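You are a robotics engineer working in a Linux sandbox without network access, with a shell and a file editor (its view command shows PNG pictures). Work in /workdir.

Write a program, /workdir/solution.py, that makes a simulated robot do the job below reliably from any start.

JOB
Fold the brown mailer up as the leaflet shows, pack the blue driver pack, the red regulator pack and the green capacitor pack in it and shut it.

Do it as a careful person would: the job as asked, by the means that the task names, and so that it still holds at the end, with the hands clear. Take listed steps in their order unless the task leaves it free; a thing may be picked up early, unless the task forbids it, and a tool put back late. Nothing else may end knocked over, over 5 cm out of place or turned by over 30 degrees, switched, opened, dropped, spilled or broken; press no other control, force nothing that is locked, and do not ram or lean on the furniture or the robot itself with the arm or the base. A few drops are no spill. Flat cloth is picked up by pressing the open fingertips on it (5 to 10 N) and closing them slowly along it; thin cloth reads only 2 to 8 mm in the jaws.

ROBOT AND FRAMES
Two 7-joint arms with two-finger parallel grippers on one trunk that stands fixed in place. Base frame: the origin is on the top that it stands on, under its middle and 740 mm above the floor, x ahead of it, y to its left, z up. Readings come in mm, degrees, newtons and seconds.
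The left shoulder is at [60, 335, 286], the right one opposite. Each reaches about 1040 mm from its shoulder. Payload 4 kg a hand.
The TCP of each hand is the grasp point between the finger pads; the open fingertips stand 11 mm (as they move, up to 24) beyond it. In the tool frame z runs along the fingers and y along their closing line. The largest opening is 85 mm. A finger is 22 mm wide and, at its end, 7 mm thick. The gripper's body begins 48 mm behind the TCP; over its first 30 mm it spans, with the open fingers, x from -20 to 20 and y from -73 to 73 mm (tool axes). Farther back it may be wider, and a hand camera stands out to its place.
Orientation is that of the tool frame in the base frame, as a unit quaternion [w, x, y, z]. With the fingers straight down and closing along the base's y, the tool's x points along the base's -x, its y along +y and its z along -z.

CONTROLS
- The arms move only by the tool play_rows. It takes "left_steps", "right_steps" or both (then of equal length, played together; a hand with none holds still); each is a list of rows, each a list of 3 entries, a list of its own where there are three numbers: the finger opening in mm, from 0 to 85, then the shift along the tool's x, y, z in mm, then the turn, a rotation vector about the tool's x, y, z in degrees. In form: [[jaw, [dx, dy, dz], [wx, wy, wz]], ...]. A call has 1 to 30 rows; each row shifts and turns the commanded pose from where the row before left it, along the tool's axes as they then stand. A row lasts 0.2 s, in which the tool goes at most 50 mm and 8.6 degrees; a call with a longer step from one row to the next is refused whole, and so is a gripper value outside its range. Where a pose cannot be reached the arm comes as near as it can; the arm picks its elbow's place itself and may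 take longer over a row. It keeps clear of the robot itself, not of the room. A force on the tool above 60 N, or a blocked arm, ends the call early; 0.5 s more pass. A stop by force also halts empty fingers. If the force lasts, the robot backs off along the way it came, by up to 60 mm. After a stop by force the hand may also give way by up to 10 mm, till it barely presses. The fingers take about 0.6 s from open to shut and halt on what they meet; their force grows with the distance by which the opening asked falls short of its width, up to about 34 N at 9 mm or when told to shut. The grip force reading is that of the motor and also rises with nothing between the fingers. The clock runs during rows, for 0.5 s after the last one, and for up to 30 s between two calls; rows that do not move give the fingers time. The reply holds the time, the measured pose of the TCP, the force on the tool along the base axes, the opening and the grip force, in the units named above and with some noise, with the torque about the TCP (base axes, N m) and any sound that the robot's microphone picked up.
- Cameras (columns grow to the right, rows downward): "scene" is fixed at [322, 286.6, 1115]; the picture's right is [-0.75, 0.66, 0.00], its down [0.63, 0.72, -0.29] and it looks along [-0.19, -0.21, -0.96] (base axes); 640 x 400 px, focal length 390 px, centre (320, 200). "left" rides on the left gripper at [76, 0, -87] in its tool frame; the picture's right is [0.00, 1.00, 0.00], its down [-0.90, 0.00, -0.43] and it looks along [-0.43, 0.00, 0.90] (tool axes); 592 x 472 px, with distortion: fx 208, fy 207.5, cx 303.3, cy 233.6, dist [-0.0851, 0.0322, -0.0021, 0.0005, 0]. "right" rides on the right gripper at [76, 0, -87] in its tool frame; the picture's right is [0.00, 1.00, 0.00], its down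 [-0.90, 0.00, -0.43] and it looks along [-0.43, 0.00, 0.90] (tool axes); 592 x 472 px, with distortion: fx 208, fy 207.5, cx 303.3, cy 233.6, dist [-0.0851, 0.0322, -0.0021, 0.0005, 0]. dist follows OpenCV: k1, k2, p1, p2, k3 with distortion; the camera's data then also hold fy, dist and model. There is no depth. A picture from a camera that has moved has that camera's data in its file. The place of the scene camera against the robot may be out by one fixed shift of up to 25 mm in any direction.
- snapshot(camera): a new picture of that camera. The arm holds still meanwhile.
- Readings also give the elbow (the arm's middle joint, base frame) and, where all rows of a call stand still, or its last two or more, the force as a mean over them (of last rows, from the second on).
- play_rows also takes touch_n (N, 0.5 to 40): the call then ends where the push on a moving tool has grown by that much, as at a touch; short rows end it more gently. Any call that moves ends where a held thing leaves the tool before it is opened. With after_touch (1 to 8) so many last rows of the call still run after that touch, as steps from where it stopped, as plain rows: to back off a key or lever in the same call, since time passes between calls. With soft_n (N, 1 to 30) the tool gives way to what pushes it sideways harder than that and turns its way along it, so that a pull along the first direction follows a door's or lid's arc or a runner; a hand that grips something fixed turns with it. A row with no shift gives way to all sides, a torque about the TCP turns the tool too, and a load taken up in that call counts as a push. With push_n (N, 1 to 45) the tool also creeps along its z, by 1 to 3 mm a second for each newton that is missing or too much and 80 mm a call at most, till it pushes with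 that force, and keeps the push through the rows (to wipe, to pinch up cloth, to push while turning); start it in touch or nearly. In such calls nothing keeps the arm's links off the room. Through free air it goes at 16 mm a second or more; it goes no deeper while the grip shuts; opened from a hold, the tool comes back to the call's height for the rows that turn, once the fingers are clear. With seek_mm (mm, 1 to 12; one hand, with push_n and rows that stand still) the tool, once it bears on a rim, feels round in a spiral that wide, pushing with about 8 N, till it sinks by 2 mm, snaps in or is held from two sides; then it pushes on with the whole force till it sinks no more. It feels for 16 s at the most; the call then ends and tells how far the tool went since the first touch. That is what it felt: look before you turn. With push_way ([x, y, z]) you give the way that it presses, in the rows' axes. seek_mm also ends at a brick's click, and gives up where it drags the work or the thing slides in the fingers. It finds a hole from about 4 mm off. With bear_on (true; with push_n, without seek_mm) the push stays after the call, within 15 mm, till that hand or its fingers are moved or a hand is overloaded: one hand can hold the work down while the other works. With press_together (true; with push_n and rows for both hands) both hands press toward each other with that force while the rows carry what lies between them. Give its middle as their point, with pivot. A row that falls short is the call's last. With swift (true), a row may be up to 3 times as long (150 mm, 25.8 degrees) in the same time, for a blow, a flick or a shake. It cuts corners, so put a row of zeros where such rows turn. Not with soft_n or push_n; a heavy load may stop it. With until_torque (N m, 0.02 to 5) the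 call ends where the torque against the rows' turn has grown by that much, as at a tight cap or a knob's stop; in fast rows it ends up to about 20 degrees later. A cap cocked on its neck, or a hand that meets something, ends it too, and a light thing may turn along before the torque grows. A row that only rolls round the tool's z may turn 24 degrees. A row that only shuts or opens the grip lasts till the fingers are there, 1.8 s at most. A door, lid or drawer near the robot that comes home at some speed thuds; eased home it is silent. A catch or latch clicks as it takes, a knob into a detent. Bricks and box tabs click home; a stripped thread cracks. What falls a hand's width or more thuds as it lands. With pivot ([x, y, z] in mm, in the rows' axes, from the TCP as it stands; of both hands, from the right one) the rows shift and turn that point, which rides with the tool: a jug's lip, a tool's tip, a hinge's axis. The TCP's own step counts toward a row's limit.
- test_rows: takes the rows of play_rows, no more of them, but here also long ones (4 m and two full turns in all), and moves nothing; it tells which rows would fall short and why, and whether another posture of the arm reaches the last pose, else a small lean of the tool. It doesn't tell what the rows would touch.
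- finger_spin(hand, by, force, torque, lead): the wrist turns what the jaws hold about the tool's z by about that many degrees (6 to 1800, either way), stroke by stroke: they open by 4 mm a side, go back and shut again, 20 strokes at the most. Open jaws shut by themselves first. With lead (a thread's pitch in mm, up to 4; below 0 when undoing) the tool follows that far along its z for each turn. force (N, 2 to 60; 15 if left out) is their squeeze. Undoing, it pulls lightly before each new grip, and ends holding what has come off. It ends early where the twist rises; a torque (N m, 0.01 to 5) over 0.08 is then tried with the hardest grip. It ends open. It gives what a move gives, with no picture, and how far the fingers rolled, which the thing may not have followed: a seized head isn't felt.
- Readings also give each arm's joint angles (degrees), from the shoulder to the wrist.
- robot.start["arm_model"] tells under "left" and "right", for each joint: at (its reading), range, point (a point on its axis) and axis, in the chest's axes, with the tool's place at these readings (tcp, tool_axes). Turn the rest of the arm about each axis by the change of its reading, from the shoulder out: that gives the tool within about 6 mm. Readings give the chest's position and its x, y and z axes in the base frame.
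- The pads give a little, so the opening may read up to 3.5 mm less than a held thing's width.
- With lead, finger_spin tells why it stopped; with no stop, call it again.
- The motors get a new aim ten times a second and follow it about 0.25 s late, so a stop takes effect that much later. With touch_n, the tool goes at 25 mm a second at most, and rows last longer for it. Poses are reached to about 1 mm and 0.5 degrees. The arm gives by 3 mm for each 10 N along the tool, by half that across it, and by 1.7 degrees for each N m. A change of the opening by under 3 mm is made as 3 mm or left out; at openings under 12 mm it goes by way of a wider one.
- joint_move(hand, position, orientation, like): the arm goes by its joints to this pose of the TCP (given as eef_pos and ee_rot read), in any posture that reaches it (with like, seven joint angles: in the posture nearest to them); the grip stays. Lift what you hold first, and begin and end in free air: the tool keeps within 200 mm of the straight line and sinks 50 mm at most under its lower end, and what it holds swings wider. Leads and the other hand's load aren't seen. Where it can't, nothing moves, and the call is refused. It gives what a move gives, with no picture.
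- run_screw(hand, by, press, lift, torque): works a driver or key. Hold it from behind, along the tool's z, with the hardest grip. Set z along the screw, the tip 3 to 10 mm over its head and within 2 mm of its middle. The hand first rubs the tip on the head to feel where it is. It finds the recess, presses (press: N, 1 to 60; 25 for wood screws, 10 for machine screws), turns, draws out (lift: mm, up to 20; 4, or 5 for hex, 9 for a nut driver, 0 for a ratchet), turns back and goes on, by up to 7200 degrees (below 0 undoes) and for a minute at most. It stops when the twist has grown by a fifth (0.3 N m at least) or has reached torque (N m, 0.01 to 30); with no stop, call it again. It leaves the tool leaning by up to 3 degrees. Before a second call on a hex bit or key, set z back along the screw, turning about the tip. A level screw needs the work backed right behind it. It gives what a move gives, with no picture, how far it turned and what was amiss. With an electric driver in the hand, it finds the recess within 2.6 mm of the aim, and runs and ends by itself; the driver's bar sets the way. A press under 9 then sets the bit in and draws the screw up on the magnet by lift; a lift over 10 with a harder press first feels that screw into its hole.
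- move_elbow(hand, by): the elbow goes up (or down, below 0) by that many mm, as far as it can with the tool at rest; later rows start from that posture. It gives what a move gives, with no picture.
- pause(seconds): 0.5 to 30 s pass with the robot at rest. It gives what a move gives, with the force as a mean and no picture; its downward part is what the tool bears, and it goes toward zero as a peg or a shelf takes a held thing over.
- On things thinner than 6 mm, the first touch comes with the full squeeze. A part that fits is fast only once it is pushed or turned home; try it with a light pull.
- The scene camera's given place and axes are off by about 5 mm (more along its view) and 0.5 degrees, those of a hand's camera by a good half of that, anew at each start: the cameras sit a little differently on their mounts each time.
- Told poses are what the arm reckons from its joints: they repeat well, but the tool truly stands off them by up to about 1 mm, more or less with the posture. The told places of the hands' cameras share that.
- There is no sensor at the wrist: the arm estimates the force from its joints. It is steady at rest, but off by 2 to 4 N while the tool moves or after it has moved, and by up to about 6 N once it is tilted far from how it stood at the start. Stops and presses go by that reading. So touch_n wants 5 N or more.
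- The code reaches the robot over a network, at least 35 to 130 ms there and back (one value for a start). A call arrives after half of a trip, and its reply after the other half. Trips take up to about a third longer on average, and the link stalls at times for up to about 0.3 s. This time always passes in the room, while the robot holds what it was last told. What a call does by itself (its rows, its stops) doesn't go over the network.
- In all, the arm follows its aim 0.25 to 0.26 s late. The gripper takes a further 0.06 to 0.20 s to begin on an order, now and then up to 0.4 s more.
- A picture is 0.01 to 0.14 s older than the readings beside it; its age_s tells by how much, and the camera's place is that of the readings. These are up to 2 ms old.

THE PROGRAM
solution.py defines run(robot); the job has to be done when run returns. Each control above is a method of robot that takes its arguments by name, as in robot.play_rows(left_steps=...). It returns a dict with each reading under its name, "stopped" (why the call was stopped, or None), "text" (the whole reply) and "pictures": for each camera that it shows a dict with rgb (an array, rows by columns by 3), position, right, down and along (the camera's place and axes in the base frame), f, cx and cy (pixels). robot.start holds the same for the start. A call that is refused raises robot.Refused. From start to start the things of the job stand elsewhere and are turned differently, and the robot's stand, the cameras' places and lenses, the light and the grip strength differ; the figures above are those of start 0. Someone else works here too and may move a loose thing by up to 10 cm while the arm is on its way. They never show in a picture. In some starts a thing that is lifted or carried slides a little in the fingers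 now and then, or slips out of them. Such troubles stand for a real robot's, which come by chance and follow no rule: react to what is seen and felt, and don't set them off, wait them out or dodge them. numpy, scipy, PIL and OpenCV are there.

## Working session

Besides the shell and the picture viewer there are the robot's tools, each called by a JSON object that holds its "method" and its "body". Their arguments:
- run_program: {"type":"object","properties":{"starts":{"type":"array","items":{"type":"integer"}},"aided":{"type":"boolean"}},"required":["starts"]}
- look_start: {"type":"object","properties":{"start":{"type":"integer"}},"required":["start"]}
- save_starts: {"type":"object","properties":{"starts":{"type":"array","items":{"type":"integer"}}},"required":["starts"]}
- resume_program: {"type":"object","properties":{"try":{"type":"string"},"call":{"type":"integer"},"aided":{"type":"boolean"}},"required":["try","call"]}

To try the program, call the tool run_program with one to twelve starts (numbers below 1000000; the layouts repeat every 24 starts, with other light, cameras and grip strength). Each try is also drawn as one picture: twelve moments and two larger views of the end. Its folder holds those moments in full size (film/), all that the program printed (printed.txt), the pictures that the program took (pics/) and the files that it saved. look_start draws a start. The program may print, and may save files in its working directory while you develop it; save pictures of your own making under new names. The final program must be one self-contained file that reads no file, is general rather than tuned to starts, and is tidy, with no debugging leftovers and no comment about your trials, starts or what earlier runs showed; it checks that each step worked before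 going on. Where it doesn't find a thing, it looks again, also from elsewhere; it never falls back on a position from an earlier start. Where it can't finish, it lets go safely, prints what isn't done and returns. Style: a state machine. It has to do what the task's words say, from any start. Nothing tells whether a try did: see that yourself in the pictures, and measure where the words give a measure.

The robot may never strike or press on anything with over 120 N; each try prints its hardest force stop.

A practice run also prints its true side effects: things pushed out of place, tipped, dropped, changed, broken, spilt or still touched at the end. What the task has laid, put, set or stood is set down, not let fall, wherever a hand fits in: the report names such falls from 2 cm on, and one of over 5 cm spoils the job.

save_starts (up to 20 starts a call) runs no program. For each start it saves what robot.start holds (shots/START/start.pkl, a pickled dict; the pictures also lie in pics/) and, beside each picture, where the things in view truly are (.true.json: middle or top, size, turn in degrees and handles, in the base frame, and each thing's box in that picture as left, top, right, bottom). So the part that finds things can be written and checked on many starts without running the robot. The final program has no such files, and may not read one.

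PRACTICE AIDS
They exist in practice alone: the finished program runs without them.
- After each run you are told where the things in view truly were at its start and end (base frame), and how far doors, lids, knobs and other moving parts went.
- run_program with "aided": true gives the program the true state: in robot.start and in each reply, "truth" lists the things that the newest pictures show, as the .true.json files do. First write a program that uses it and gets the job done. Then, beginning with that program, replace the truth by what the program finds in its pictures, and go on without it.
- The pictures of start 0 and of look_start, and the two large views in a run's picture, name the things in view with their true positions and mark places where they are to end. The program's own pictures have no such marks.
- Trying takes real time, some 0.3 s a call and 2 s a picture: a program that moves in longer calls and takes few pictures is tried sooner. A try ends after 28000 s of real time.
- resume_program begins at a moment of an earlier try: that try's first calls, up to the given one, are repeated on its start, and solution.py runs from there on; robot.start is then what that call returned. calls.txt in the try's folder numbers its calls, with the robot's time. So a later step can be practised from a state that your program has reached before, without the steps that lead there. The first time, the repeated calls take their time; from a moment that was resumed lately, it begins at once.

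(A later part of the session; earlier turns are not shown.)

```bash
cd /workdir; cat dev/e_vision.py
```

```text
# ---------------------------------------------------------------- seeing

MOUNT_DOUBT = vec(2.5, 2.5, 2.5, 0.3, 0.3, 0.3)
POST_BALLS = np.array([(0, 0, z, 55 if z < 100 else 32) for z in range(20, 700, 30)]
                      + [(60, 330 * side, z, 52) for side in (1, -1) for z in range(20, 330, 40)], float)


def gripper_balls(pose, laden):
    """Balls (x, y, z, radius) that cover a hand's fingers, and its load."""
    fingers = [(0, side * (pose.jaw / 2 + y), tip_reach(pose.jaw) - z, radius)
               for side in (1, -1) for y, z, radius in ((4, 9, 16), (5, 23, 17), (12, 41, 24))]
    balls = np.array(fingers + [(0, y, -65, 31) for y in range(-56, 57, 28)] + [(0, 0, 12, 56)] * laden)
    return np.column_stack([pose.at + balls[:, :3] @ pose.axes.T, balls[:, 3]])


def ramp(values, start, end):
    return np.clip((values - start) / (end - start), 0, 1)


def tints(rgb):
    """Red and blue against green, on a scale that shade does not change."""
    logs = np.log(np.float32(rgb) + 6)
    return logs[..., ::2] - logs[..., 1:2]


# How much a pixel looks like each thing, by its red and blue tints against the table's.
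LIKENESS = {
    "table": lambda r, b: ramp(np.hypot(r, b), 0.15, 0.07),
    "floor": lambda r, b: ramp(b - r, -0.12, -0.04) * ramp(b, 0.08, 0.15),
    "card": lambda r, b: ramp(r, 0.08, 0.32) * ramp(b, 0.12, 0.0),
    "pack": lambda r, b: ramp(np.hypot(r, b), 0.05, 0.2) * ramp(np.hypot(r - 0.39, b + 0.09), 0.05, 0.2),
    "red": lambda r, b: ramp(r, 0.35, 0.65) * ramp(b, -0.1, 0.0),
    "green": lambda r, b: ramp(r + b, -0.08, -0.28) * ramp(r, 0.15, 0.0),
    "pale green": lambda r, b: ramp(r, 0.2, 0.08) * ramp(r + b, 0.25, 0.1),
    "blue": lambda r, b: ramp(b - r, 0.1, 0.3) * ramp(b, 0.15, 0.3),
}


class Camera:
    """What the survey finds out about a hand's camera: how it sits off its given place, and the table's tints."""

    def __init__(self):
        self.mount, self.table = np.zeros(6), None

    def balance(self, views):
        red, blue = np.vstack([view.tints[view.clear] for view in views]).T
        green = (red < -0.1) & (red + blue < -0.28)
        self.table = np.float32([np.median(red[green]), np.median(blue[green])])


class View:
    """One picture, halved if it is taken from close by; what the balls (x, y, z, radius) hide is left out."""

    def __init__(self, picture, camera, balls):
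        scale = 0.5 if picture["position"][2] < 290 else 1.0
        rgb = cv2.resize(np.float32(picture["rgb"]), None, fx=scale, fy=scale, interpolation=cv2.INTER_AREA)
        self.camera, self.images, self.dimmest = camera, {"rgb": rgb}, 20 * scale
        self.tints = cv2.GaussianBlur(tints(rgb), (3, 3), 0.6)
        self.given = np.array(picture["position"], float), np.array([picture[k] for k in ("right", "down", "along")], float)
        self.focal, self.centre = scale * vec(picture["f"], picture["fy"]), scale * (vec(picture["cx"], picture["cy"]) + 0.5) - 0.5
        self.dist = np.array(picture["dist"], float)
        rows, columns = self.tints.shape[:2]
        pixels = np.stack(np.meshgrid(np.arange(1.5, columns, 4), np.arange(1.5, rows, 4)), -1)
        rays = cv2.undistortPoints(((pixels - self.centre) / self.focal).reshape(-1, 1, 2), np.eye(3), self.dist)[:, 0]
        rays = np.column_stack([rays, np.ones(len(rays))])
        centres = (balls[:, :3] - self.given[0]) @ self.given[1].T
        ahead = np.maximum(rays / np.linalg.norm(rays, axis=1, keepdims=True) @ centres.T, 0)
        clear = (dot(centres, centres) - ahead ** 2 > balls[:, 3] ** 2).all(1)
        self.clear = clear.reshape(pixels.shape[:2]).repeat(4, 0).repeat(4, 1)[:rows, :columns]

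    def frame(self):
        (origin, axes), mount = self.given, self.camera.mount
        return origin + mount[:3] @ axes, cv2.Rodrigues(np.radians(mount[3:]))[0] @ axes

    def project(self, points):
        origin, axes = self.frame()
        x, y, z = np.moveaxis((points - origin.astype(points.dtype)) @ axes.T.astype(points.dtype), -1, 0)
        x, y = (np.clip(t / np.maximum(z, 1), -2.5, 2.5) for t in (x, y))
        (k1, k2, p1, p2, k3), square = self.dist.tolist(), x * x + y * y
        scale = 1 + square * (k1 + square * (k2 + square * k3)) + 2 * (p1 * y + p2 * x)
        return np.stack([x * scale + p2 * square, y * scale + p1 * square], -1) * self.focal + self.centre

    def image(self, kind):
        """The picture, or its likeness to a kind of thing; that is not a number where the view is hidden."""
        if kind not in self.images:
            likeness = LIKENESS[kind](*np.moveaxis(self.tints - self.camera.table, -1, 0))
            self.images[kind] = np.float32(np.where(self.clear & (self.images["rgb"][..., 1] > self.dimmest), likeness, np.nan))
        return self.images[kind]

    def sample(self, kind, pixels):
        flat = np.float32(pixels).reshape(-1, 2)
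        padded = np.pad(flat, ((0, 1000 - len(flat) % 1000), (0, 0))).reshape(-1, 1000, 2)
        values = cv2.remap(self.image(kind), padded, None, cv2.INTER_LINEAR, borderValue=np.nan)
        return values.reshape(-1, *values.shape[2:])[:len(flat)].reshape(*pixels.shape[:-1], *values.shape[2:])


def seen_as(kind, views, points):
    """For each view, how much the points look like that kind of thing."""
    return np.array([view.sample(kind, view.project(np.float32(points))) for view in views])


def mean_seen(values, axis, unseen=0.0):
    known = np.isfinite(values)
    return (np.where(known, values, 0).sum(axis) + 0.2 * unseen) / (known.sum(axis) + 0.2)


class Body:
    """A thing folded from flat panels, with points along all their edges. `colour` tells it from other things
    and `kind` from its background; `core` are points that lie on it however it is turned."""

    def __init__(self, panels, kind, colour, core, step):
        self.panels, self.kind, self.colour, self.core, self.step = panels, kind, colour, np.array(core, float), step
        self.sheet, rows = np.full((700, 700), 255, np.uint8), []
        for index, (_, _, _, outline) in enumerate(panels.values()):
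            corners = np.array(outline, float)
            cv2.fillPoly(self.sheet, [np.int32(np.rint(corners[:, ::-1])) + 350], index)
            sense = np.sign(cv2.contourArea(np.float32(corners), oriented=True))
            for a, b in zip(corners, np.roll(corners, -1, 0)):
                count, out = round(np.linalg.norm(b - a) / step), sense * np.cross(unit([*(b - a), 0]), EZ)
                rows += [[index, *(a + (i + 0.5) / count * (b - a)), CARD / 2, *out] for i in range(count)]
        rows = np.array(rows)
        self.panel, self.points, self.out = rows[:, 0].astype(int), rows[:, 1:4], rows[:, 4:]


class Figure:
    """A body at a place and with its creases at given angles."""

    def __init__(self, body, place, angles):
        self.body, self.place, self.angles = body, place, angles
        axes, shifts = zip(*panel_frames(angles, body.panels).values())
        self.axes, self.shifts = place.axes @ np.array(axes), place.to_base(shifts)
        self.points = np.einsum("nij,nj->ni", self.axes[body.panel], body.points) + self.shifts[body.panel]
        self.out = np.einsum("nij,nj->ni", self.axes[body.panel], body.out)
        self.normals = self.axes[body.panel, :, 2]

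    def cast(self, origin, points):
        """The distance from `origin` to the first panel on the way to each point, and that panel's number."""
        rays = (points - origin) / np.linalg.norm(points - origin, axis=1, keepdims=True) @ self.axes
        start = (origin - self.shifts)[:, None] @ self.axes
        depth = (CARD / 2 - start[..., 2]) / np.where(np.abs(rays[..., 2]) > 1e-6, rays[..., 2], 1e-6)
        i, j = (np.clip(start[..., k] + depth * rays[..., k] + 350.5, 0, 699).astype(int) for k in (0, 1))
        depth[self.body.sheet[i, j] != np.arange(len(depth))[:, None]] = np.inf
        return depth.min(0), depth.argmin(0)

    def cover(self, view):
        """The pixels within the figure that look like it, less those that do not."""
        mask = np.zeros(view.clear.shape, np.uint8)
        for pixels in np.split(view.project(self.points), np.flatnonzero(np.diff(self.body.panel)) + 1):
            cv2.fillPoly(mask, [np.int32(8 * pixels)], 1, shift=3)
        return np.nansum(2 * view.image(self.body.kind)[mask > 0] - 1)

    def score(self, views, reach=1.5):
        """How well the pictures bear the figure out: what speaks for it less what speaks against."""
        return sum(Edges(self, view, reach).score() + 0.03 * self.cover(view) for view in views)

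    def support(self, views):
        """The share of its outline that the pictures show where it should be, and how much of it is in sight."""
        edges = [Edges(self, view, 2.0) for view in views]
        found = np.concatenate([e.strength[e.outline] for e in edges])
        return (found > 0.3).sum() / (len(found) + 1e-9), len(found)

    def borne_out(self, views, share):
        found, count = self.support(views)
        return found >= share and count >= 25

    def colourful(self, views):
        """Whether its colour shows on it."""
        points = (self.points - 2 * self.body.step * self.out)[self.points[:, 2] >= self.points[:, 2].max() - 0.1]
        return mean_seen(seen_as(self.body.colour, views, points), None) > 0.15


class Edges:
    """The edges of a figure that one view should show, each matched with the likeliest edge in the
    picture within `reach` pixels. Edges between two of its own panels count less than its outline."""

    def __init__(self, figure, view, reach):
        origin, self.view = view.frame()[0], view
        far = np.linalg.norm(figure.points - origin, axis=1)
        sight = (figure.points - origin) / far[:, None]
        facing = dot(figure.normals, sight)
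        across = figure.out * np.abs(facing)[:, None] - figure.normals * (dot(figure.out, sight) * np.sign(facing))[:, None]
        across /= np.linalg.norm(across, axis=1, keepdims=True) + 1e-9
        rim = across * (CARD / 2 * np.abs(dot(figure.normals, across)))[:, None]
        beyond, neighbour = figure.cast(origin, figure.points + rim + across * (2 * far / view.focal[0])[:, None])
        rim = np.where(np.isinf(beyond)[:, None], rim, -CARD / 2 * np.sign(facing)[:, None] * figure.normals)
        kept = np.flatnonzero((figure.cast(origin, figure.points - 1.5 * figure.out)[1] == figure.body.panel) & (beyond > far - 10)
                              & ((beyond > far + 10) | (np.abs(dot(figure.axes[neighbour, :, 2], figure.normals)) < 0.8)))
        points = figure.points[kept] + rim[kept]
        pixels = view.project(points)
        along = view.project(points + np.cross(figure.normals, figure.out)[kept]) - pixels
        ways = along[:, ::-1] * (1, -1) / (np.linalg.norm(along, axis=1, keepdims=True) + 1e-9)
        ways *= np.sign(((view.project(points + across[kept]) - pixels) * ways).sum(1, keepdims=True))
        offsets = np.arange(-reach - 2, reach + 2.1, 0.5)
        lines = pixels[:, None] + offsets[:, None] * ways[:, None]
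        like = view.sample(figure.body.kind, lines)
        seen = np.isfinite(like).all(1)
        like, rgb, outline = like[seen], view.sample("rgb", lines[seen]), np.isinf(beyond[kept[seen]])
        step = rgb[:, 4:-2] - rgb[:, 2:-4]
        contrast = np.sqrt(dot(step, step)) / (rgb[:, 3:-3].mean(2) + 40)
        if figure.body is MAILER:
            redness = rgb[outline, :, 0] - rgb[outline, :, 1]
            contrast[outline] = (redness[:, 1:-5] - redness[:, 5:-1]) / 70
        likely = np.where(outline[:, None], ramp(like[:, :-6] - like[:, 6:], 0, 0.6), like[:, :-6])
        response = contrast * likely
        peak = 1 + (response[:, 1:-1] * (1 - 0.5 * (offsets[4:-4] / reach) ** 2)).argmax(1)
        low, mid, high = (contrast[np.arange(len(peak)), peak + k] for k in (-1, 0, 1))
        self.offset = offsets[peak + 3] + 0.5 * np.clip((high - low) / np.maximum(2 * (2 * mid - low - high), 1e-3), -1, 1)
        self.strength = ramp(mid, 0.03, 0.18) * likely[np.arange(len(peak)), peak]
        self.index, self.rim, self.ways, self.outline = kept[seen], rim[kept[seen]], ways[seen], outline
        self.pixels = pixels[seen] + self.offset[:, None] * self.ways
        self.reach, self.worth = reach, np.where(outline, 1.0, 0.4)

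    def score(self):
        return self.worth @ (self.strength * (1 - 0.3 * (self.offset / self.reach) ** 2) - 0.4)

    def misses(self, figure):
        return ((self.view.project(figure.points[self.index] + self.rim) - self.pixels) * self.ways).sum(1)


def fitted(figure, views, doubts, cameras=(), reaches=(6, 4, 3, 2, 2), place_doubt=10.0):
    """Moves a figure onto the edges in the pictures. `doubts` says by how many degrees each of the creases that
    may change could be off; the mounts of `cameras` are fitted along with it."""
    def figure_of(values):
        for camera, mount in zip(cameras, values[3 + len(doubts):].reshape(-1, 6)):
            camera.mount = mount
        return Figure(figure.body, Place(*values[:3]), {**figure.angles, **dict(zip(doubts, values[3:]))})

    def misses(values):
        moved = figure_of(values)
        return np.concatenate([e.misses(moved) for e in edges])

    values = start = np.concatenate([[figure.place.x, figure.place.y, figure.place.yaw],
                                     [figure.angles[name] for name in doubts], *[camera.mount for camera in cameras]])
    doubt = np.concatenate([place_doubt * vec(1, 1, 0.6), list(doubts.values()), *[MOUNT_DOUBT for _ in cameras]])
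    for reach in reaches:
        moved = figure_of(values)
        edges = [Edges(moved, view, reach) for view in views]
        miss, trust = misses(values), np.concatenate([e.strength * e.worth ** 2 for e in edges])
        slopes = np.column_stack([(misses(values + step) - miss) / 0.05 for step in 0.05 * np.eye(len(values))])
        change = np.zeros(len(values))
        for _ in range(4):
            weighted = slopes.T * trust / (1 + ((miss + slopes @ change) / (0.35 * reach)) ** 2)
            change = -np.linalg.solve(weighted @ slopes + np.diag(doubt ** -2), weighted @ miss + (values - start) / doubt ** 2)
        values = values + change
    return figure_of(values)


def located(figure, views, centres, turns):
    """The figure at the best of these centres and turns, fitted to the pictures."""
    body, local = figure.body, Figure(figure.body, Place(0, 0, 0), figure.angles)
    inside, outside = local.points - 2 * body.step * local.out, local.points + 3 * body.step * local.out
    outside = outside[cKDTree(np.vstack([local.points, inside])[:, :2]).query(outside[:, :2])[0] > 2.8 * body.step]
    inside, outside = (points[::len(points) // 70 + 1] for points in (inside, outside))
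    centres = centres[np.argsort(-mean_seen(seen_as(body.colour, views, centres[:, None] + body.core), (0, 2)))[:250]]
    sites = Sites([(x, y, yaw) for x, y, _ in centres for yaw in turns])
    worth = (mean_seen(mean_seen(seen_as(body.colour, views, sites.points(inside)), 0, 0.3), 1)
             - 0.6 * mean_seen(mean_seen(seen_as(body.kind, views, sites.points(outside)), 0, 0.3), 1))
    figures = []
    for _ in range(5):
        row = sites.rows[worth.argmax()]
        figures.append(fitted(Figure(body, Place(*row), figure.angles), views, {}, reaches=(8, 6, 4, 3, 2)))
        worth[(np.abs(sites.rows[:, :2] - row[:2]).max(1) < 25) & (np.abs(wrap(sites.rows[:, 2] - row[2])) < 25)] = -1
    return max(figures, key=lambda found: found.score(views, 2.0))


def loose_creases(angles):
    """The creases that have been bent and are not held square by a rolled side wall."""
    rolled = [side for side in (1, -1) if angles["inner", side] == 90]
    held = [*product(("front ear", "back ear", *SIDE_PANELS), rolled), *["front"] * (len(rolled) == 2)]
    return [name for name, angle in angles.items() if angle != 0 and name not in held]


def squared(angles):
    """The angles with those that a rolled side wall fixes set square."""
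    rolled = [side for side in (1, -1) if angles["outer", side] > 80 and sum(angles[name, side] for name in SIDE_PANELS) > 255]
    return {**angles, **dict.fromkeys(product(("front ear", "back ear", *SIDE_PANELS), rolled), 90.0)}


def unfolded(figure, views, outcomes):
    """The mailer after a step. Each outcome is a guess at the creases that the step bends, the first being the
    hoped one; they are tried over their whole range, though leaving the hope takes some evidence."""
    def bent(trial, angles):
        return Figure(MAILER, trial.place, {**trial.angles, **angles})

    def worth(trial, reach):
        doubt = sum(min(abs(trial.angles[name] - angle) / 5, 5) for name, angle in outcomes[0].items())
        return trial.score(views, reach) - doubt + 5 * min(trial.points[:, 2].min() + 3, 0)

    figures = []
    for outcome in outcomes:
        trial = fitted(bent(figure, outcome), views, {}, reaches=(6, 4), place_doubt=1.0)
        loose = loose_creases({**trial.angles, **{name: angle or 1 for name, angle in outcome.items()}})
        for name in 2 * [name for name in outcome if name in loose and name[0] not in SIDE_PANELS]:
            trial = max((bent(trial, {name: angle}) for angle in range(-40, 126, 5)), key=lambda t: worth(t, 3.0))
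        doubts = {name: 8.0 if name in outcome else 3.0 for name in loose}
        figures.append(fitted(trial, views, doubts, reaches=(4, 3, 2, 2)))
    return max(figures, key=lambda trial: worth(trial, 1.5))


MAILER = Body(PANELS, "card", "card", [(r * cos(a), r * sin(a), CARD) for a in range(0, 360, 30) for r in (50, 115)], 7)
CARTONS = {name: Body(carton_panels(size), "pack", name, [(12 * cos(a), 12 * sin(a), size[2]) for a in range(0, 360, 90)], 4)
           for name, size in PACKS.items()}


def pack_figure(name, place):
    return Figure(CARTONS[name], place, dict.fromkeys(CARTONS[name].panels, 90.0))
```

```bash
cd /workdir; dmesg 2>/dev/null | tail -n 8; cat /sys/fs/cgroup/memory.events /sys/fs/cgroup/memory.peak /sys/fs/cgroup/memory.max 2>/dev/null; ps aux --sort=-rss | head -n 6 | cut -c1-200; for s in 122 142; do echo == $s; cut -c1-190 runs/050_start$s/log.txt | grep -v "stopped.*as much as was asked"; done
```

```text
USER       PID %CPU %MEM    VSZ   RSS TTY      STAT START   TIME COMMAND
root         1  0.3  0.3  66048 13972 ?        S<Ll Dec24   1:56 /process_api --firecracker-init --addr 0.0.0.0:2024 --max-ws-buffer-size 32768 --block-local-connections --log-vsock-port 5002 --contro
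== 122
  0.0 == survey  |151,-6,2 y-104 t0| 
   survey (+1.0 -1.7 -0.3) red(-1.0 -1.9 -1.8) green(+1.6 -2.1 +0.3) blue(+1.2 -0.0 +1.2) far 640.0
 44.2 == make_room  |151,-6,2 y-104 t0| 
   pick 73 green left tilt 45 skew 38 (-9.4 -71.1 +0.3) > (-8.9 -69.1 +0.1) w0.0
!! Trouble with clearing the work place: the fingers do not have the green pack
 72.8 == recover L[-391 -33 32] F[2 -0 3] g0 |151,-6,2 y-104 t0| 
   inspect 2 views 0s (+0.7 -1.3 -0.2) sup0.99/488 
 96.3 == make_room  |151,-6,2 y-104 t0| 
   pick 113 green left tilt 20 skew 38 (-1.3 -0.5 -37.3) > (+0.1 -0.3 -37.8) w35.5
127.3 == make_room  |151,-6,2 y-104 t0| 
   stopped 138: stopped in row 4 (left hand): the arm was blocked (arm near the robot's body); the commanded pose is now the measured one
   pick 138 blue left tilt -55 skew 0 (+0.3 +0.2 +1.2) > (+0.3 +0.2 +1.2) w70.6
!! Trouble with clearing the work place: stopped in row 4 (left hand): the arm was blocked (arm near the robot's body); the commanded pose is now the measured one
137.6 == recover L[-178 -163 287] F[1 2 -1] g71 |151,-6,2 y-104 t0| 
   inspect 2 views 1s (+0.9 -1.6 -0.2) sup0.99/488  red(-1.0 -8.7 -1.8)
159.1 == make_room  |151,-6,2 y-104 t0| 
   pick 180 blue left tilt -55 skew 0 (-0.5 +2.3 +0.2) > (-1.1 +1.2 -0.1) w39.4
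210.8 == make_room  |151,-6,2 y-104 t0| 
   plan 1s: ('way 9 by right', [(['left', 'right'], '(311.9, -87.6, 218.3 deg)')], ['blue', 'blue'])
   pick 232 blue right tilt 33 skew 0 (+1.0 +1.0 +0.0) > (-0.4 -0.7 +0.2) w39.4
   plan 2s: ('way 9 by right', [(['left', 'right'], '(311.9, -87.6, 218.3 deg)')], [])
   inspect 4 views 7s (+0.8 -1.7 -0.0) sup0.99/913 F=0+1 fe-=0-0 fe+=0-1
364.5 == front_wall  |306,-100,2 y-137 t0| 
   plan 2s: ('way 0 by left', [(['left', 'right'], '(326.8, -121.7, 238.0 deg)')], [])
   stopped 458: stopped in row 2 (left hand): the arm was blocked (arm near the other arm); the commanded pose is now the measured one
!! Trouble with the front wall: stopped in row 2 (left hand): the arm was blocked (arm near the other arm); the commanded pose is now the measured one
458.4 == recover R[24 50 28] F[2 -1 5] g0 |332,-113,2 y-126 t0| F=90 fe-=-26 fe+=-26
   inspect 2 views 3s (-0.3 -1.4 +0.3) sup0.96/498 F=90-0 fe-=-26+1 fe+=-26+1
483.2 == front_wall  |332,-113,2 y-126 t0| F=90 fe-=-26 fe+=-26
   plan 2s: ('way 0 by right', [(['left'], '(331.7, -34.4, 204.3 deg)')], [])
   inspect 2 views 2s (+0.9 -1.7 +0.3) sup0.93/436 B=70+1 L=-19-0
574.5 == back_wall  |336,-33,2 y-156 t0| F=90 B=70 L=-19 T=1 fe-=-26 t-=1 w-=1 fe+=-26
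   plan 2s: ('way 1 by right', [(['left'], '(256.9, -114.7, 136.8 deg)')], [])
   inspect 2 views 2s (+0.3 -2.5 +0.3) sup0.94/485 fe-=90+2 be-=84-0
652.6 == ears  |256,-112,2 y136 t0| F=89 B=63 L=-19 T=1 fe-=90 be-=84 t-=1 i-=1 w-=1 fe+=-26
   plan 1s: ('way 0 by left', [(['right'], '(336.3, -294.5, 91.3 deg)')], [])
   inspect 2 views 2s (+0.8 -1.9 +0.2) sup0.98/457 fe+=91+0 be+=88-0
729.5 == ears  |336,-292,2 y91 t0| F=88 B=63 L=-19 T=1 fe-=90 be-=84 t-=1 i-=1 w-=1 fe+=91 be+=88
   plan 1s: ('way 0 by right', [(['right'], '(336.8, -93.9, 113.7 deg)')], [])
   confirm 736 (+0.8 -1.9 +0.2) > (+1.6 -2.4 -0.0) 
   >>797 heard: click, click
   inspect 2 views 3s (-0.1 -1.6 -0.2) sup0.97/392 F=88-1 B=89+1 fe-=90+0 be-=90+0 o-=90+0 t-=87+3 i-=93-3
815.6 == ears  |339,-93,2 y114 t0| F=88 B=89 L=-19 T=1 fe-=90 be-=90 o-=90 t-=87 i-=93 w-=1 fe+=90 be+=88 tab[-90.3   1. ]
   plan 2s: ('way 1 by right', [(['left'], '(318.9, -114.6, -58.7 deg)')], [])
   >>871 heard: click, click
   inspect 2 views 3s (-0.7 -1.7 -0.2) sup0.96/375 F=89+1 B=89-0 t-=87+3 fe+=90+0 be+=90+0 o+=90+0 t+=88+2 i+=91-1
896.2 == ears  |318,-115,2 y-58 t0| F=89 B=89 L=-19 T=1 fe-=90 be-=90 o-=90 t-=87 i-=93 w-=1 fe+=90 be+=90 o+=90 t+=88 i+=91 tab[90.3  0.8] tab[-90.3   1. ]
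   plan 2s: ('way 0 by right', [(['right'], '(317.3, -116.7, -103.2 deg)')], [])
   pick 931 red right tilt 33 skew 0 (-0.5 -1.9 -1.0) > (-1.9 -1.1 -0.8) w46.0
   inspect 2 views 0s (-0.7 -0.6 +0.4) sup0.96/356 t-=87+3 red(-150.9 -339.1 +12.2)
   packed red True [-33.   4.  14.] y91 t 0
960.6 == packs  |318,-109,2 y-105 t0| F=89 B=89 L=-19 T=1 fe-=90 be-=90 o-=90 t-=87 i-=93 w-=1 fe+=90 be+=90 o+=90 t+=88 i+=91 tab[90.2  0.8] tab[-90.3   1. ]
   plan 1s: ('way 0 by left', [], [])
   pick 975 green left tilt 20 skew 0 (+1.2 -1.0 -0.7) > (+1.0 -0.1 +0.1) w35.5
   inspect 2 views 0s (-0.5 -0.7 +0.4) sup0.97/346 t-=87+3 green(-108.0 +618.9 +75.1)
   packed green True [28.  9. 14.] y-89 t 0
1005.1 == packs  |318,-109,2 y-105 t0| F=89 B=89 L=-19 T=1 fe-=90 be-=90 o-=90 t-=87 i-=93 w-=1 fe+=90 be+=90 o+=90 t+=88 i+=91 tab[90.2  0.8] tab[-90.3   1. ]
   plan 2s: ('way 1 by right', [], [])
   pick 1021 blue right tilt 20 skew 0 (-0.5 -2.1 -0.6) > (-0.7 -0.4 +0.1) w39.4
   inspect 2 views 0s (-1.0 -1.0 +0.5) sup0.96/349 t-=87+3 blue(-309.7 -397.4 +16.1)
   packed blue True [ 3. -8. 36.] y180 t 0
1053.0 == packs  |318,-109,2 y-105 t0| F=89 B=89 L=-19 T=1 fe-=90 be-=90 o-=90 t-=87 i-=93 w-=1 fe+=90 be+=90 o+=90 t+=88 i+=91 tab[90.2  0.8] tab[-90.3   1. ]
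   plan 2s: ('way 3 by right', [(['left'], '(317.0, -90.0, -82.0 deg)')], [])
   inspect 2 views 1s (-0.1 -2.3 -0.4) sup0.96/296 T=66-0 t-=87+3
1113.8 == flap  |315,-88,2 y-82 t0| F=89 B=89 L=-18 T=66 fe-=90 be-=90 o-=90 t-=87 i-=93 w-=1 fe+=90 be+=90 o+=90 t+=88 i+=91 tab[90.3  0.8] tab[-90.2   1. ]
   plan 2s: ('way 6 by right', [(['left'], '(314.9, -90.3, -89.9 deg)')], [])
   confirm 1121 (-0.1 -2.3 -0.4) > (-1.4 -2.3 -0.1) 
   inspect 2 views 1s (-0.9 -1.4 +0.4) sup0.97/267 t-=87+3 w+=89+1
1163.0 == wings  |315,-89,2 y-90 t0| F=89 B=90 L=-19 T=66 fe-=90 be-=90 o-=90 t-=87 i-=93 w-=1 fe+=90 be+=90 o+=90 t+=88 i+=91 w+=89 tab[90.3  0.8] tab[-90.3   1. ]
   plan 3s: ('way 10 by right', [(['left'], '(314.1, -90.4, -217.1 deg)')], [])
   confirm 1172 (-0.9 -1.4 +0.4) > (-3.0 -1.4 +0.5) 
   inspect 2 views 1s (-0.1 -0.1 +0.3) sup0.88/309 L=-19-5 T=66+3 t-=87+3 w-=91-0
1222.8 == wings  |317,-89,2 y143 t0| F=89 B=90 L=-19 T=66 fe-=90 be-=90 o-=90 t-=87 i-=93 w-=91 fe+=90 be+=90 o+=90 t+=88 i+=91 w+=89 tab[90.3  0.8] tab[-90.3   1. ]
   plan 4s: ('way 0 by right', [(['right'], '(336.9, -89.1, -186.7 deg)')], [])
   stopped 1293: stopped in row 4 (right hand): the held thing left the tool; the commanded pose is now the measured one
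   inspect 4 views 19s (+0.3 -1.0 +0.3) sup0.95/484 L=26+2 T=69+1 t-=86+4 w+=88+4
1320.4 == lid  |433,-69,2 y174 t0| F=90 B=90 L=26 T=69 fe-=90 be-=90 o-=90 t-=86 i-=93 w-=90 fe+=90 be+=90 o+=90 t+=88 i+=91 w+=88 tab[90.3  0.8] tab[-90.2   1. ]
   plan 0s: ('way 0 by right', [], [])
   stopped 1372: stopped in row 7 (left hand): the held thing left the tool; the commanded pose is now the measured one
   inspect 2 views 3s (+1.7 -1.4 +0.4) sup0.93/283 L=91-4 T=89-0 t-=86+4
1381.0 == lid  |433,-69,2 y174 t0| F=89 B=91 L=91 T=89 fe-=90 be-=90 o-=90 t-=86 i-=93 w-=90 fe+=90 be+=90 o+=90 t+=88 i+=91 w+=89 tab[90.3  0.8] tab[-90.3   1. ]
!! The mailer is folded, packed and shut.
1381.0 == end done  |433,-69,2 y174 t0| F=89 B=91 L=91 T=89 fe-=90 be-=90 o-=90 t-=86 i-=93 w-=90 fe+=90 be+=90 o+=90 t+=88 i+=91 w+=89 tab[90.3  0.8] tab[-90.3   1. ]
== 142
  0.0 == survey  |196,-93,2 y76 t0| 
!! Trouble with finding the things: the blue pack is not to be seen
 42.3 == recover  |196,-93,2 y76 t0| 
   survey (+0.4 -1.2 -0.4) red(+0.9 -0.8 -0.2) green(-0.6 -1.6 +1.0) blue(+0.8 -2.0 +0.4) far 645.0
101.5 == make_room  |196,-93,2 y76 t0| 
   pick 126 green right tilt -45 skew 0 (-0.6 -1.6 +1.0) > (+0.2 -0.6 +1.4) w69.2
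140.1 == make_room  |196,-93,2 y76 t0| 
   pick 152 blue right tilt 45 skew 0 (-0.2 -1.0 +0.4) > (+0.1 +1.2 +0.2) w39.3
166.8 == make_room  |196,-93,2 y76 t0| 
   plan 0s: ('way 2 by right', [], [])
   inspect 2 views 3s (+0.6 -0.6 -0.4) sup0.96/493 F=91-0 fe-=-29+0 fe+=-29+0
229.1 == front_wall  |195,-92,2 y76 t0| F=91 fe-=-29 fe+=-29
   plan 1s: ('way 5 by right', [(['left'], '(215.6, -12.6, 195.6 deg)')], [])
   inspect 2 views 2s (-0.2 -0.6 -0.3) sup0.96/394 B=71+1 L=-20-0
327.9 == back_wall  |217,-12,2 y-165 t0| F=90 B=71 L=-20 T=1 fe-=-29 fe+=-28 t+=1 w+=1
   plan 1s: ('way 0 by right', [(['right'], '(216.8, -112.6, 142.2 deg)')], [])
   inspect 2 views 2s (+0.3 -0.3 +0.2) sup0.98/476 fe-=89+0 be-=86+0
421.5 == ears  |216,-116,2 y142 t0| F=88 B=65 L=-20 T=1 fe-=89 be-=86 fe+=-28 t+=1 i+=1 w+=1
   plan 1s: ('way 2 by left', [(['left'], '(136.3, -76.3, 344.7 deg)')], [])
   inspect 2 views 2s (+1.1 -0.2 -0.2) sup0.95/361 fe+=91+1 be+=85+0
538.8 == ears  |136,-77,2 y-15 t0| F=88 B=63 L=-21 T=1 fe-=89 be-=86 fe+=91 be+=85 t+=1 i+=1 w+=1
   plan 1s: ('way 1 by left', [(['left'], '(217.1, 82.8, 412.3 deg)')], [])
   >>610 heard: click, click
   inspect 2 views 3s (+0.4 +0.1 -0.2) sup0.98/370 F=88-0 B=89+1 fe+=90+0 be+=90+0 o+=90+0 t+=91-1 i+=88+2
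630.2 == ears  |212,96,2 y59 t0| F=88 B=89 L=-21 T=1 fe-=89 be-=86 fe+=90 be+=90 o+=90 t+=91 i+=88 w+=1 tab[90.2  0.4]
   plan 1s: ('way 2 by right', [(['left'], '(252.4, 316.1, 456.3 deg)')], [])
   >>686 heard: click, click
   inspect 2 views 3s (+1.8 -0.4 +0.2) sup0.97/323 F=89+1 B=89-1 fe-=90+0 be-=90+0 o-=90+0 t-=84+6 i-=95-5
717.5 == ears  |256,314,2 y96 t0| F=89 B=89 L=-21 T=1 fe-=90 be-=90 o-=90 t-=84 i-=95 fe+=90 be+=90 o+=90 t+=91 i+=88 w+=1 tab[90.3  0.4] tab[-90.3   1.3]
   plan 1s: ('way 0 by left', [(['left'], '(257.8, -46.4, 456.2 deg)')], [])
   pick 759 red left tilt 33 skew 0 (+0.4 +1.0 -0.1) > (-0.5 +0.5 -0.2) w46.0
   inspect 2 views 0s (+1.7 -0.4 +0.1) sup0.99/349 t-=84+6 i-=95-5 red(-186.5 +232.5 -7.2)
   packed red True [-31.  10.  14.] y-89 t 0
783.9 == packs  |262,-51,2 y95 t0| F=89 B=89 L=-21 T=1 fe-=90 be-=90 o-=90 t-=84 i-=95 fe+=90 be+=90 o+=90 t+=91 i+=88 w+=1 tab[90.3  0.4] tab[-90.3   1.3]
   plan 0s: ('way 0 by right', [], [])
   pick 798 green right tilt 0 skew 0 (+1.8 -3.8 -1.0) > (+1.1 -3.0 -0.8) w35.1
   inspect 2 views 0s (+1.4 -0.5 +0.0) sup0.98/364 t-=84+6 i-=95-5 green(-73.9 -545.0 +83.2)
   packed green True [25.  8. 14.] y91 t 0
828.9 == packs  |262,-51,2 y95 t0| F=89 B=89 L=-21 T=1 fe-=90 be-=90 o-=90 t-=84 i-=95 fe+=90 be+=90 o+=90 t+=91 i+=88 w+=1 tab[90.3  0.4] tab[-90.2   1.3]
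   plan 0s: ('way 4 by right', [], [])
   pick 840 blue right tilt 33 skew 0 (+0.3 -2.5 -0.3) > (+0.2 +0.0 -0.2) w39.3
   confirm 848 (+1.4 -0.5 +0.0) > (+1.4 -0.5 +0.0) kept
   inspect 2 views 0s (+1.5 -0.1 +0.0) sup0.98/368 t-=84+6 i-=95-5 blue(-31.8 -370.0 -65.2)
   packed blue True [-1. -7. 36.] y180 t 0
864.8 == packs  |262,-51,2 y95 t0| F=89 B=89 L=-21 T=1 fe-=90 be-=90 o-=90 t-=84 i-=95 fe+=90 be+=90 o+=90 t+=91 i+=88 w+=1 tab[90.3  0.4] tab[-90.2   1.3]
   plan 1s: ('way 15 by right', [(['left'], '(223.5, -111.1, 485.0 deg)')], [])
   inspect 2 views 1s (+0.3 -0.6 -0.0) sup0.96/302 T=67-1 t-=84+6 i-=95-5
927.5 == flap  |225,-110,2 y125 t0| F=89 B=90 L=-21 T=67 fe-=90 be-=90 o-=90 t-=84 i-=95 fe+=90 be+=90 o+=90 t+=91 i+=88 w+=1 tab[90.3  0.4] tab[-90.2   1.3]
   plan 0s: ('way 3 by right', [], [])
   inspect 2 views 1s (+0.6 -0.6 -0.3) sup0.97/300 t-=84+6 i-=95-5 w-=89+0
979.8 == wings  |227,-108,2 y125 t0| F=89 B=90 L=-21 T=66 fe-=90 be-=90 o-=90 t-=84 i-=95 w-=89 fe+=90 be+=90 o+=90 t+=91 i+=89 w+=1 tab[90.3  0.5] tab[-90.3   1.3]
   plan 1s: ('way 9 by left', [(['right'], '(147.6, 91.4, 499.7 deg)')], [])
   refused joint_move it found no way there; nothing moved
   inspect 2 views 1s (+0.4 +0.2 -0.4) sup1.00/275 t-=84+6 i-=95-5 w+=91+1
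1047.8 == wings  |148,93,2 y140 t0| F=89 B=90 L=-20 T=66 fe-=90 be-=90 o-=90 t-=84 i-=95 w-=89 fe+=90 be+=90 o+=90 t+=91 i+=89 w+=91 tab[90.2  0.5] tab[-90.3   1.3]
   plan 2s: ('way 4 by left', [(['right'], '(188.4, 13.2, 507.1 deg)')], [])
   stopped 1119: stopped in row 7 (right hand): the held thing left the tool; the commanded pose is now the measured one
   inspect 2 views 3s (-0.0 +0.8 +0.3) sup0.99/260 L=91-6 T=88+1 t-=84+6 i-=95-5
1133.1 == lid  |189,14,2 y147 t0| F=89 B=91 L=91 T=88 fe-=90 be-=90 o-=90 t-=84 i-=95 w-=89 fe+=90 be+=90 o+=90 t+=91 i+=89 w+=91 tab[90.2  0.5] tab[-90.3   1.3]
!! The mailer is folded, packed and shut.
1133.1 == end done  |189,14,2 y147 t0| F=89 B=91 L=91 T=88 fe-=90 be-=90 o-=90 t-=84 i-=95 w-=89 fe+=90 be+=90 o+=90 t+=91 i+=89 w+=91 tab[90.2  0.5] tab[-90.3   1.3]
```

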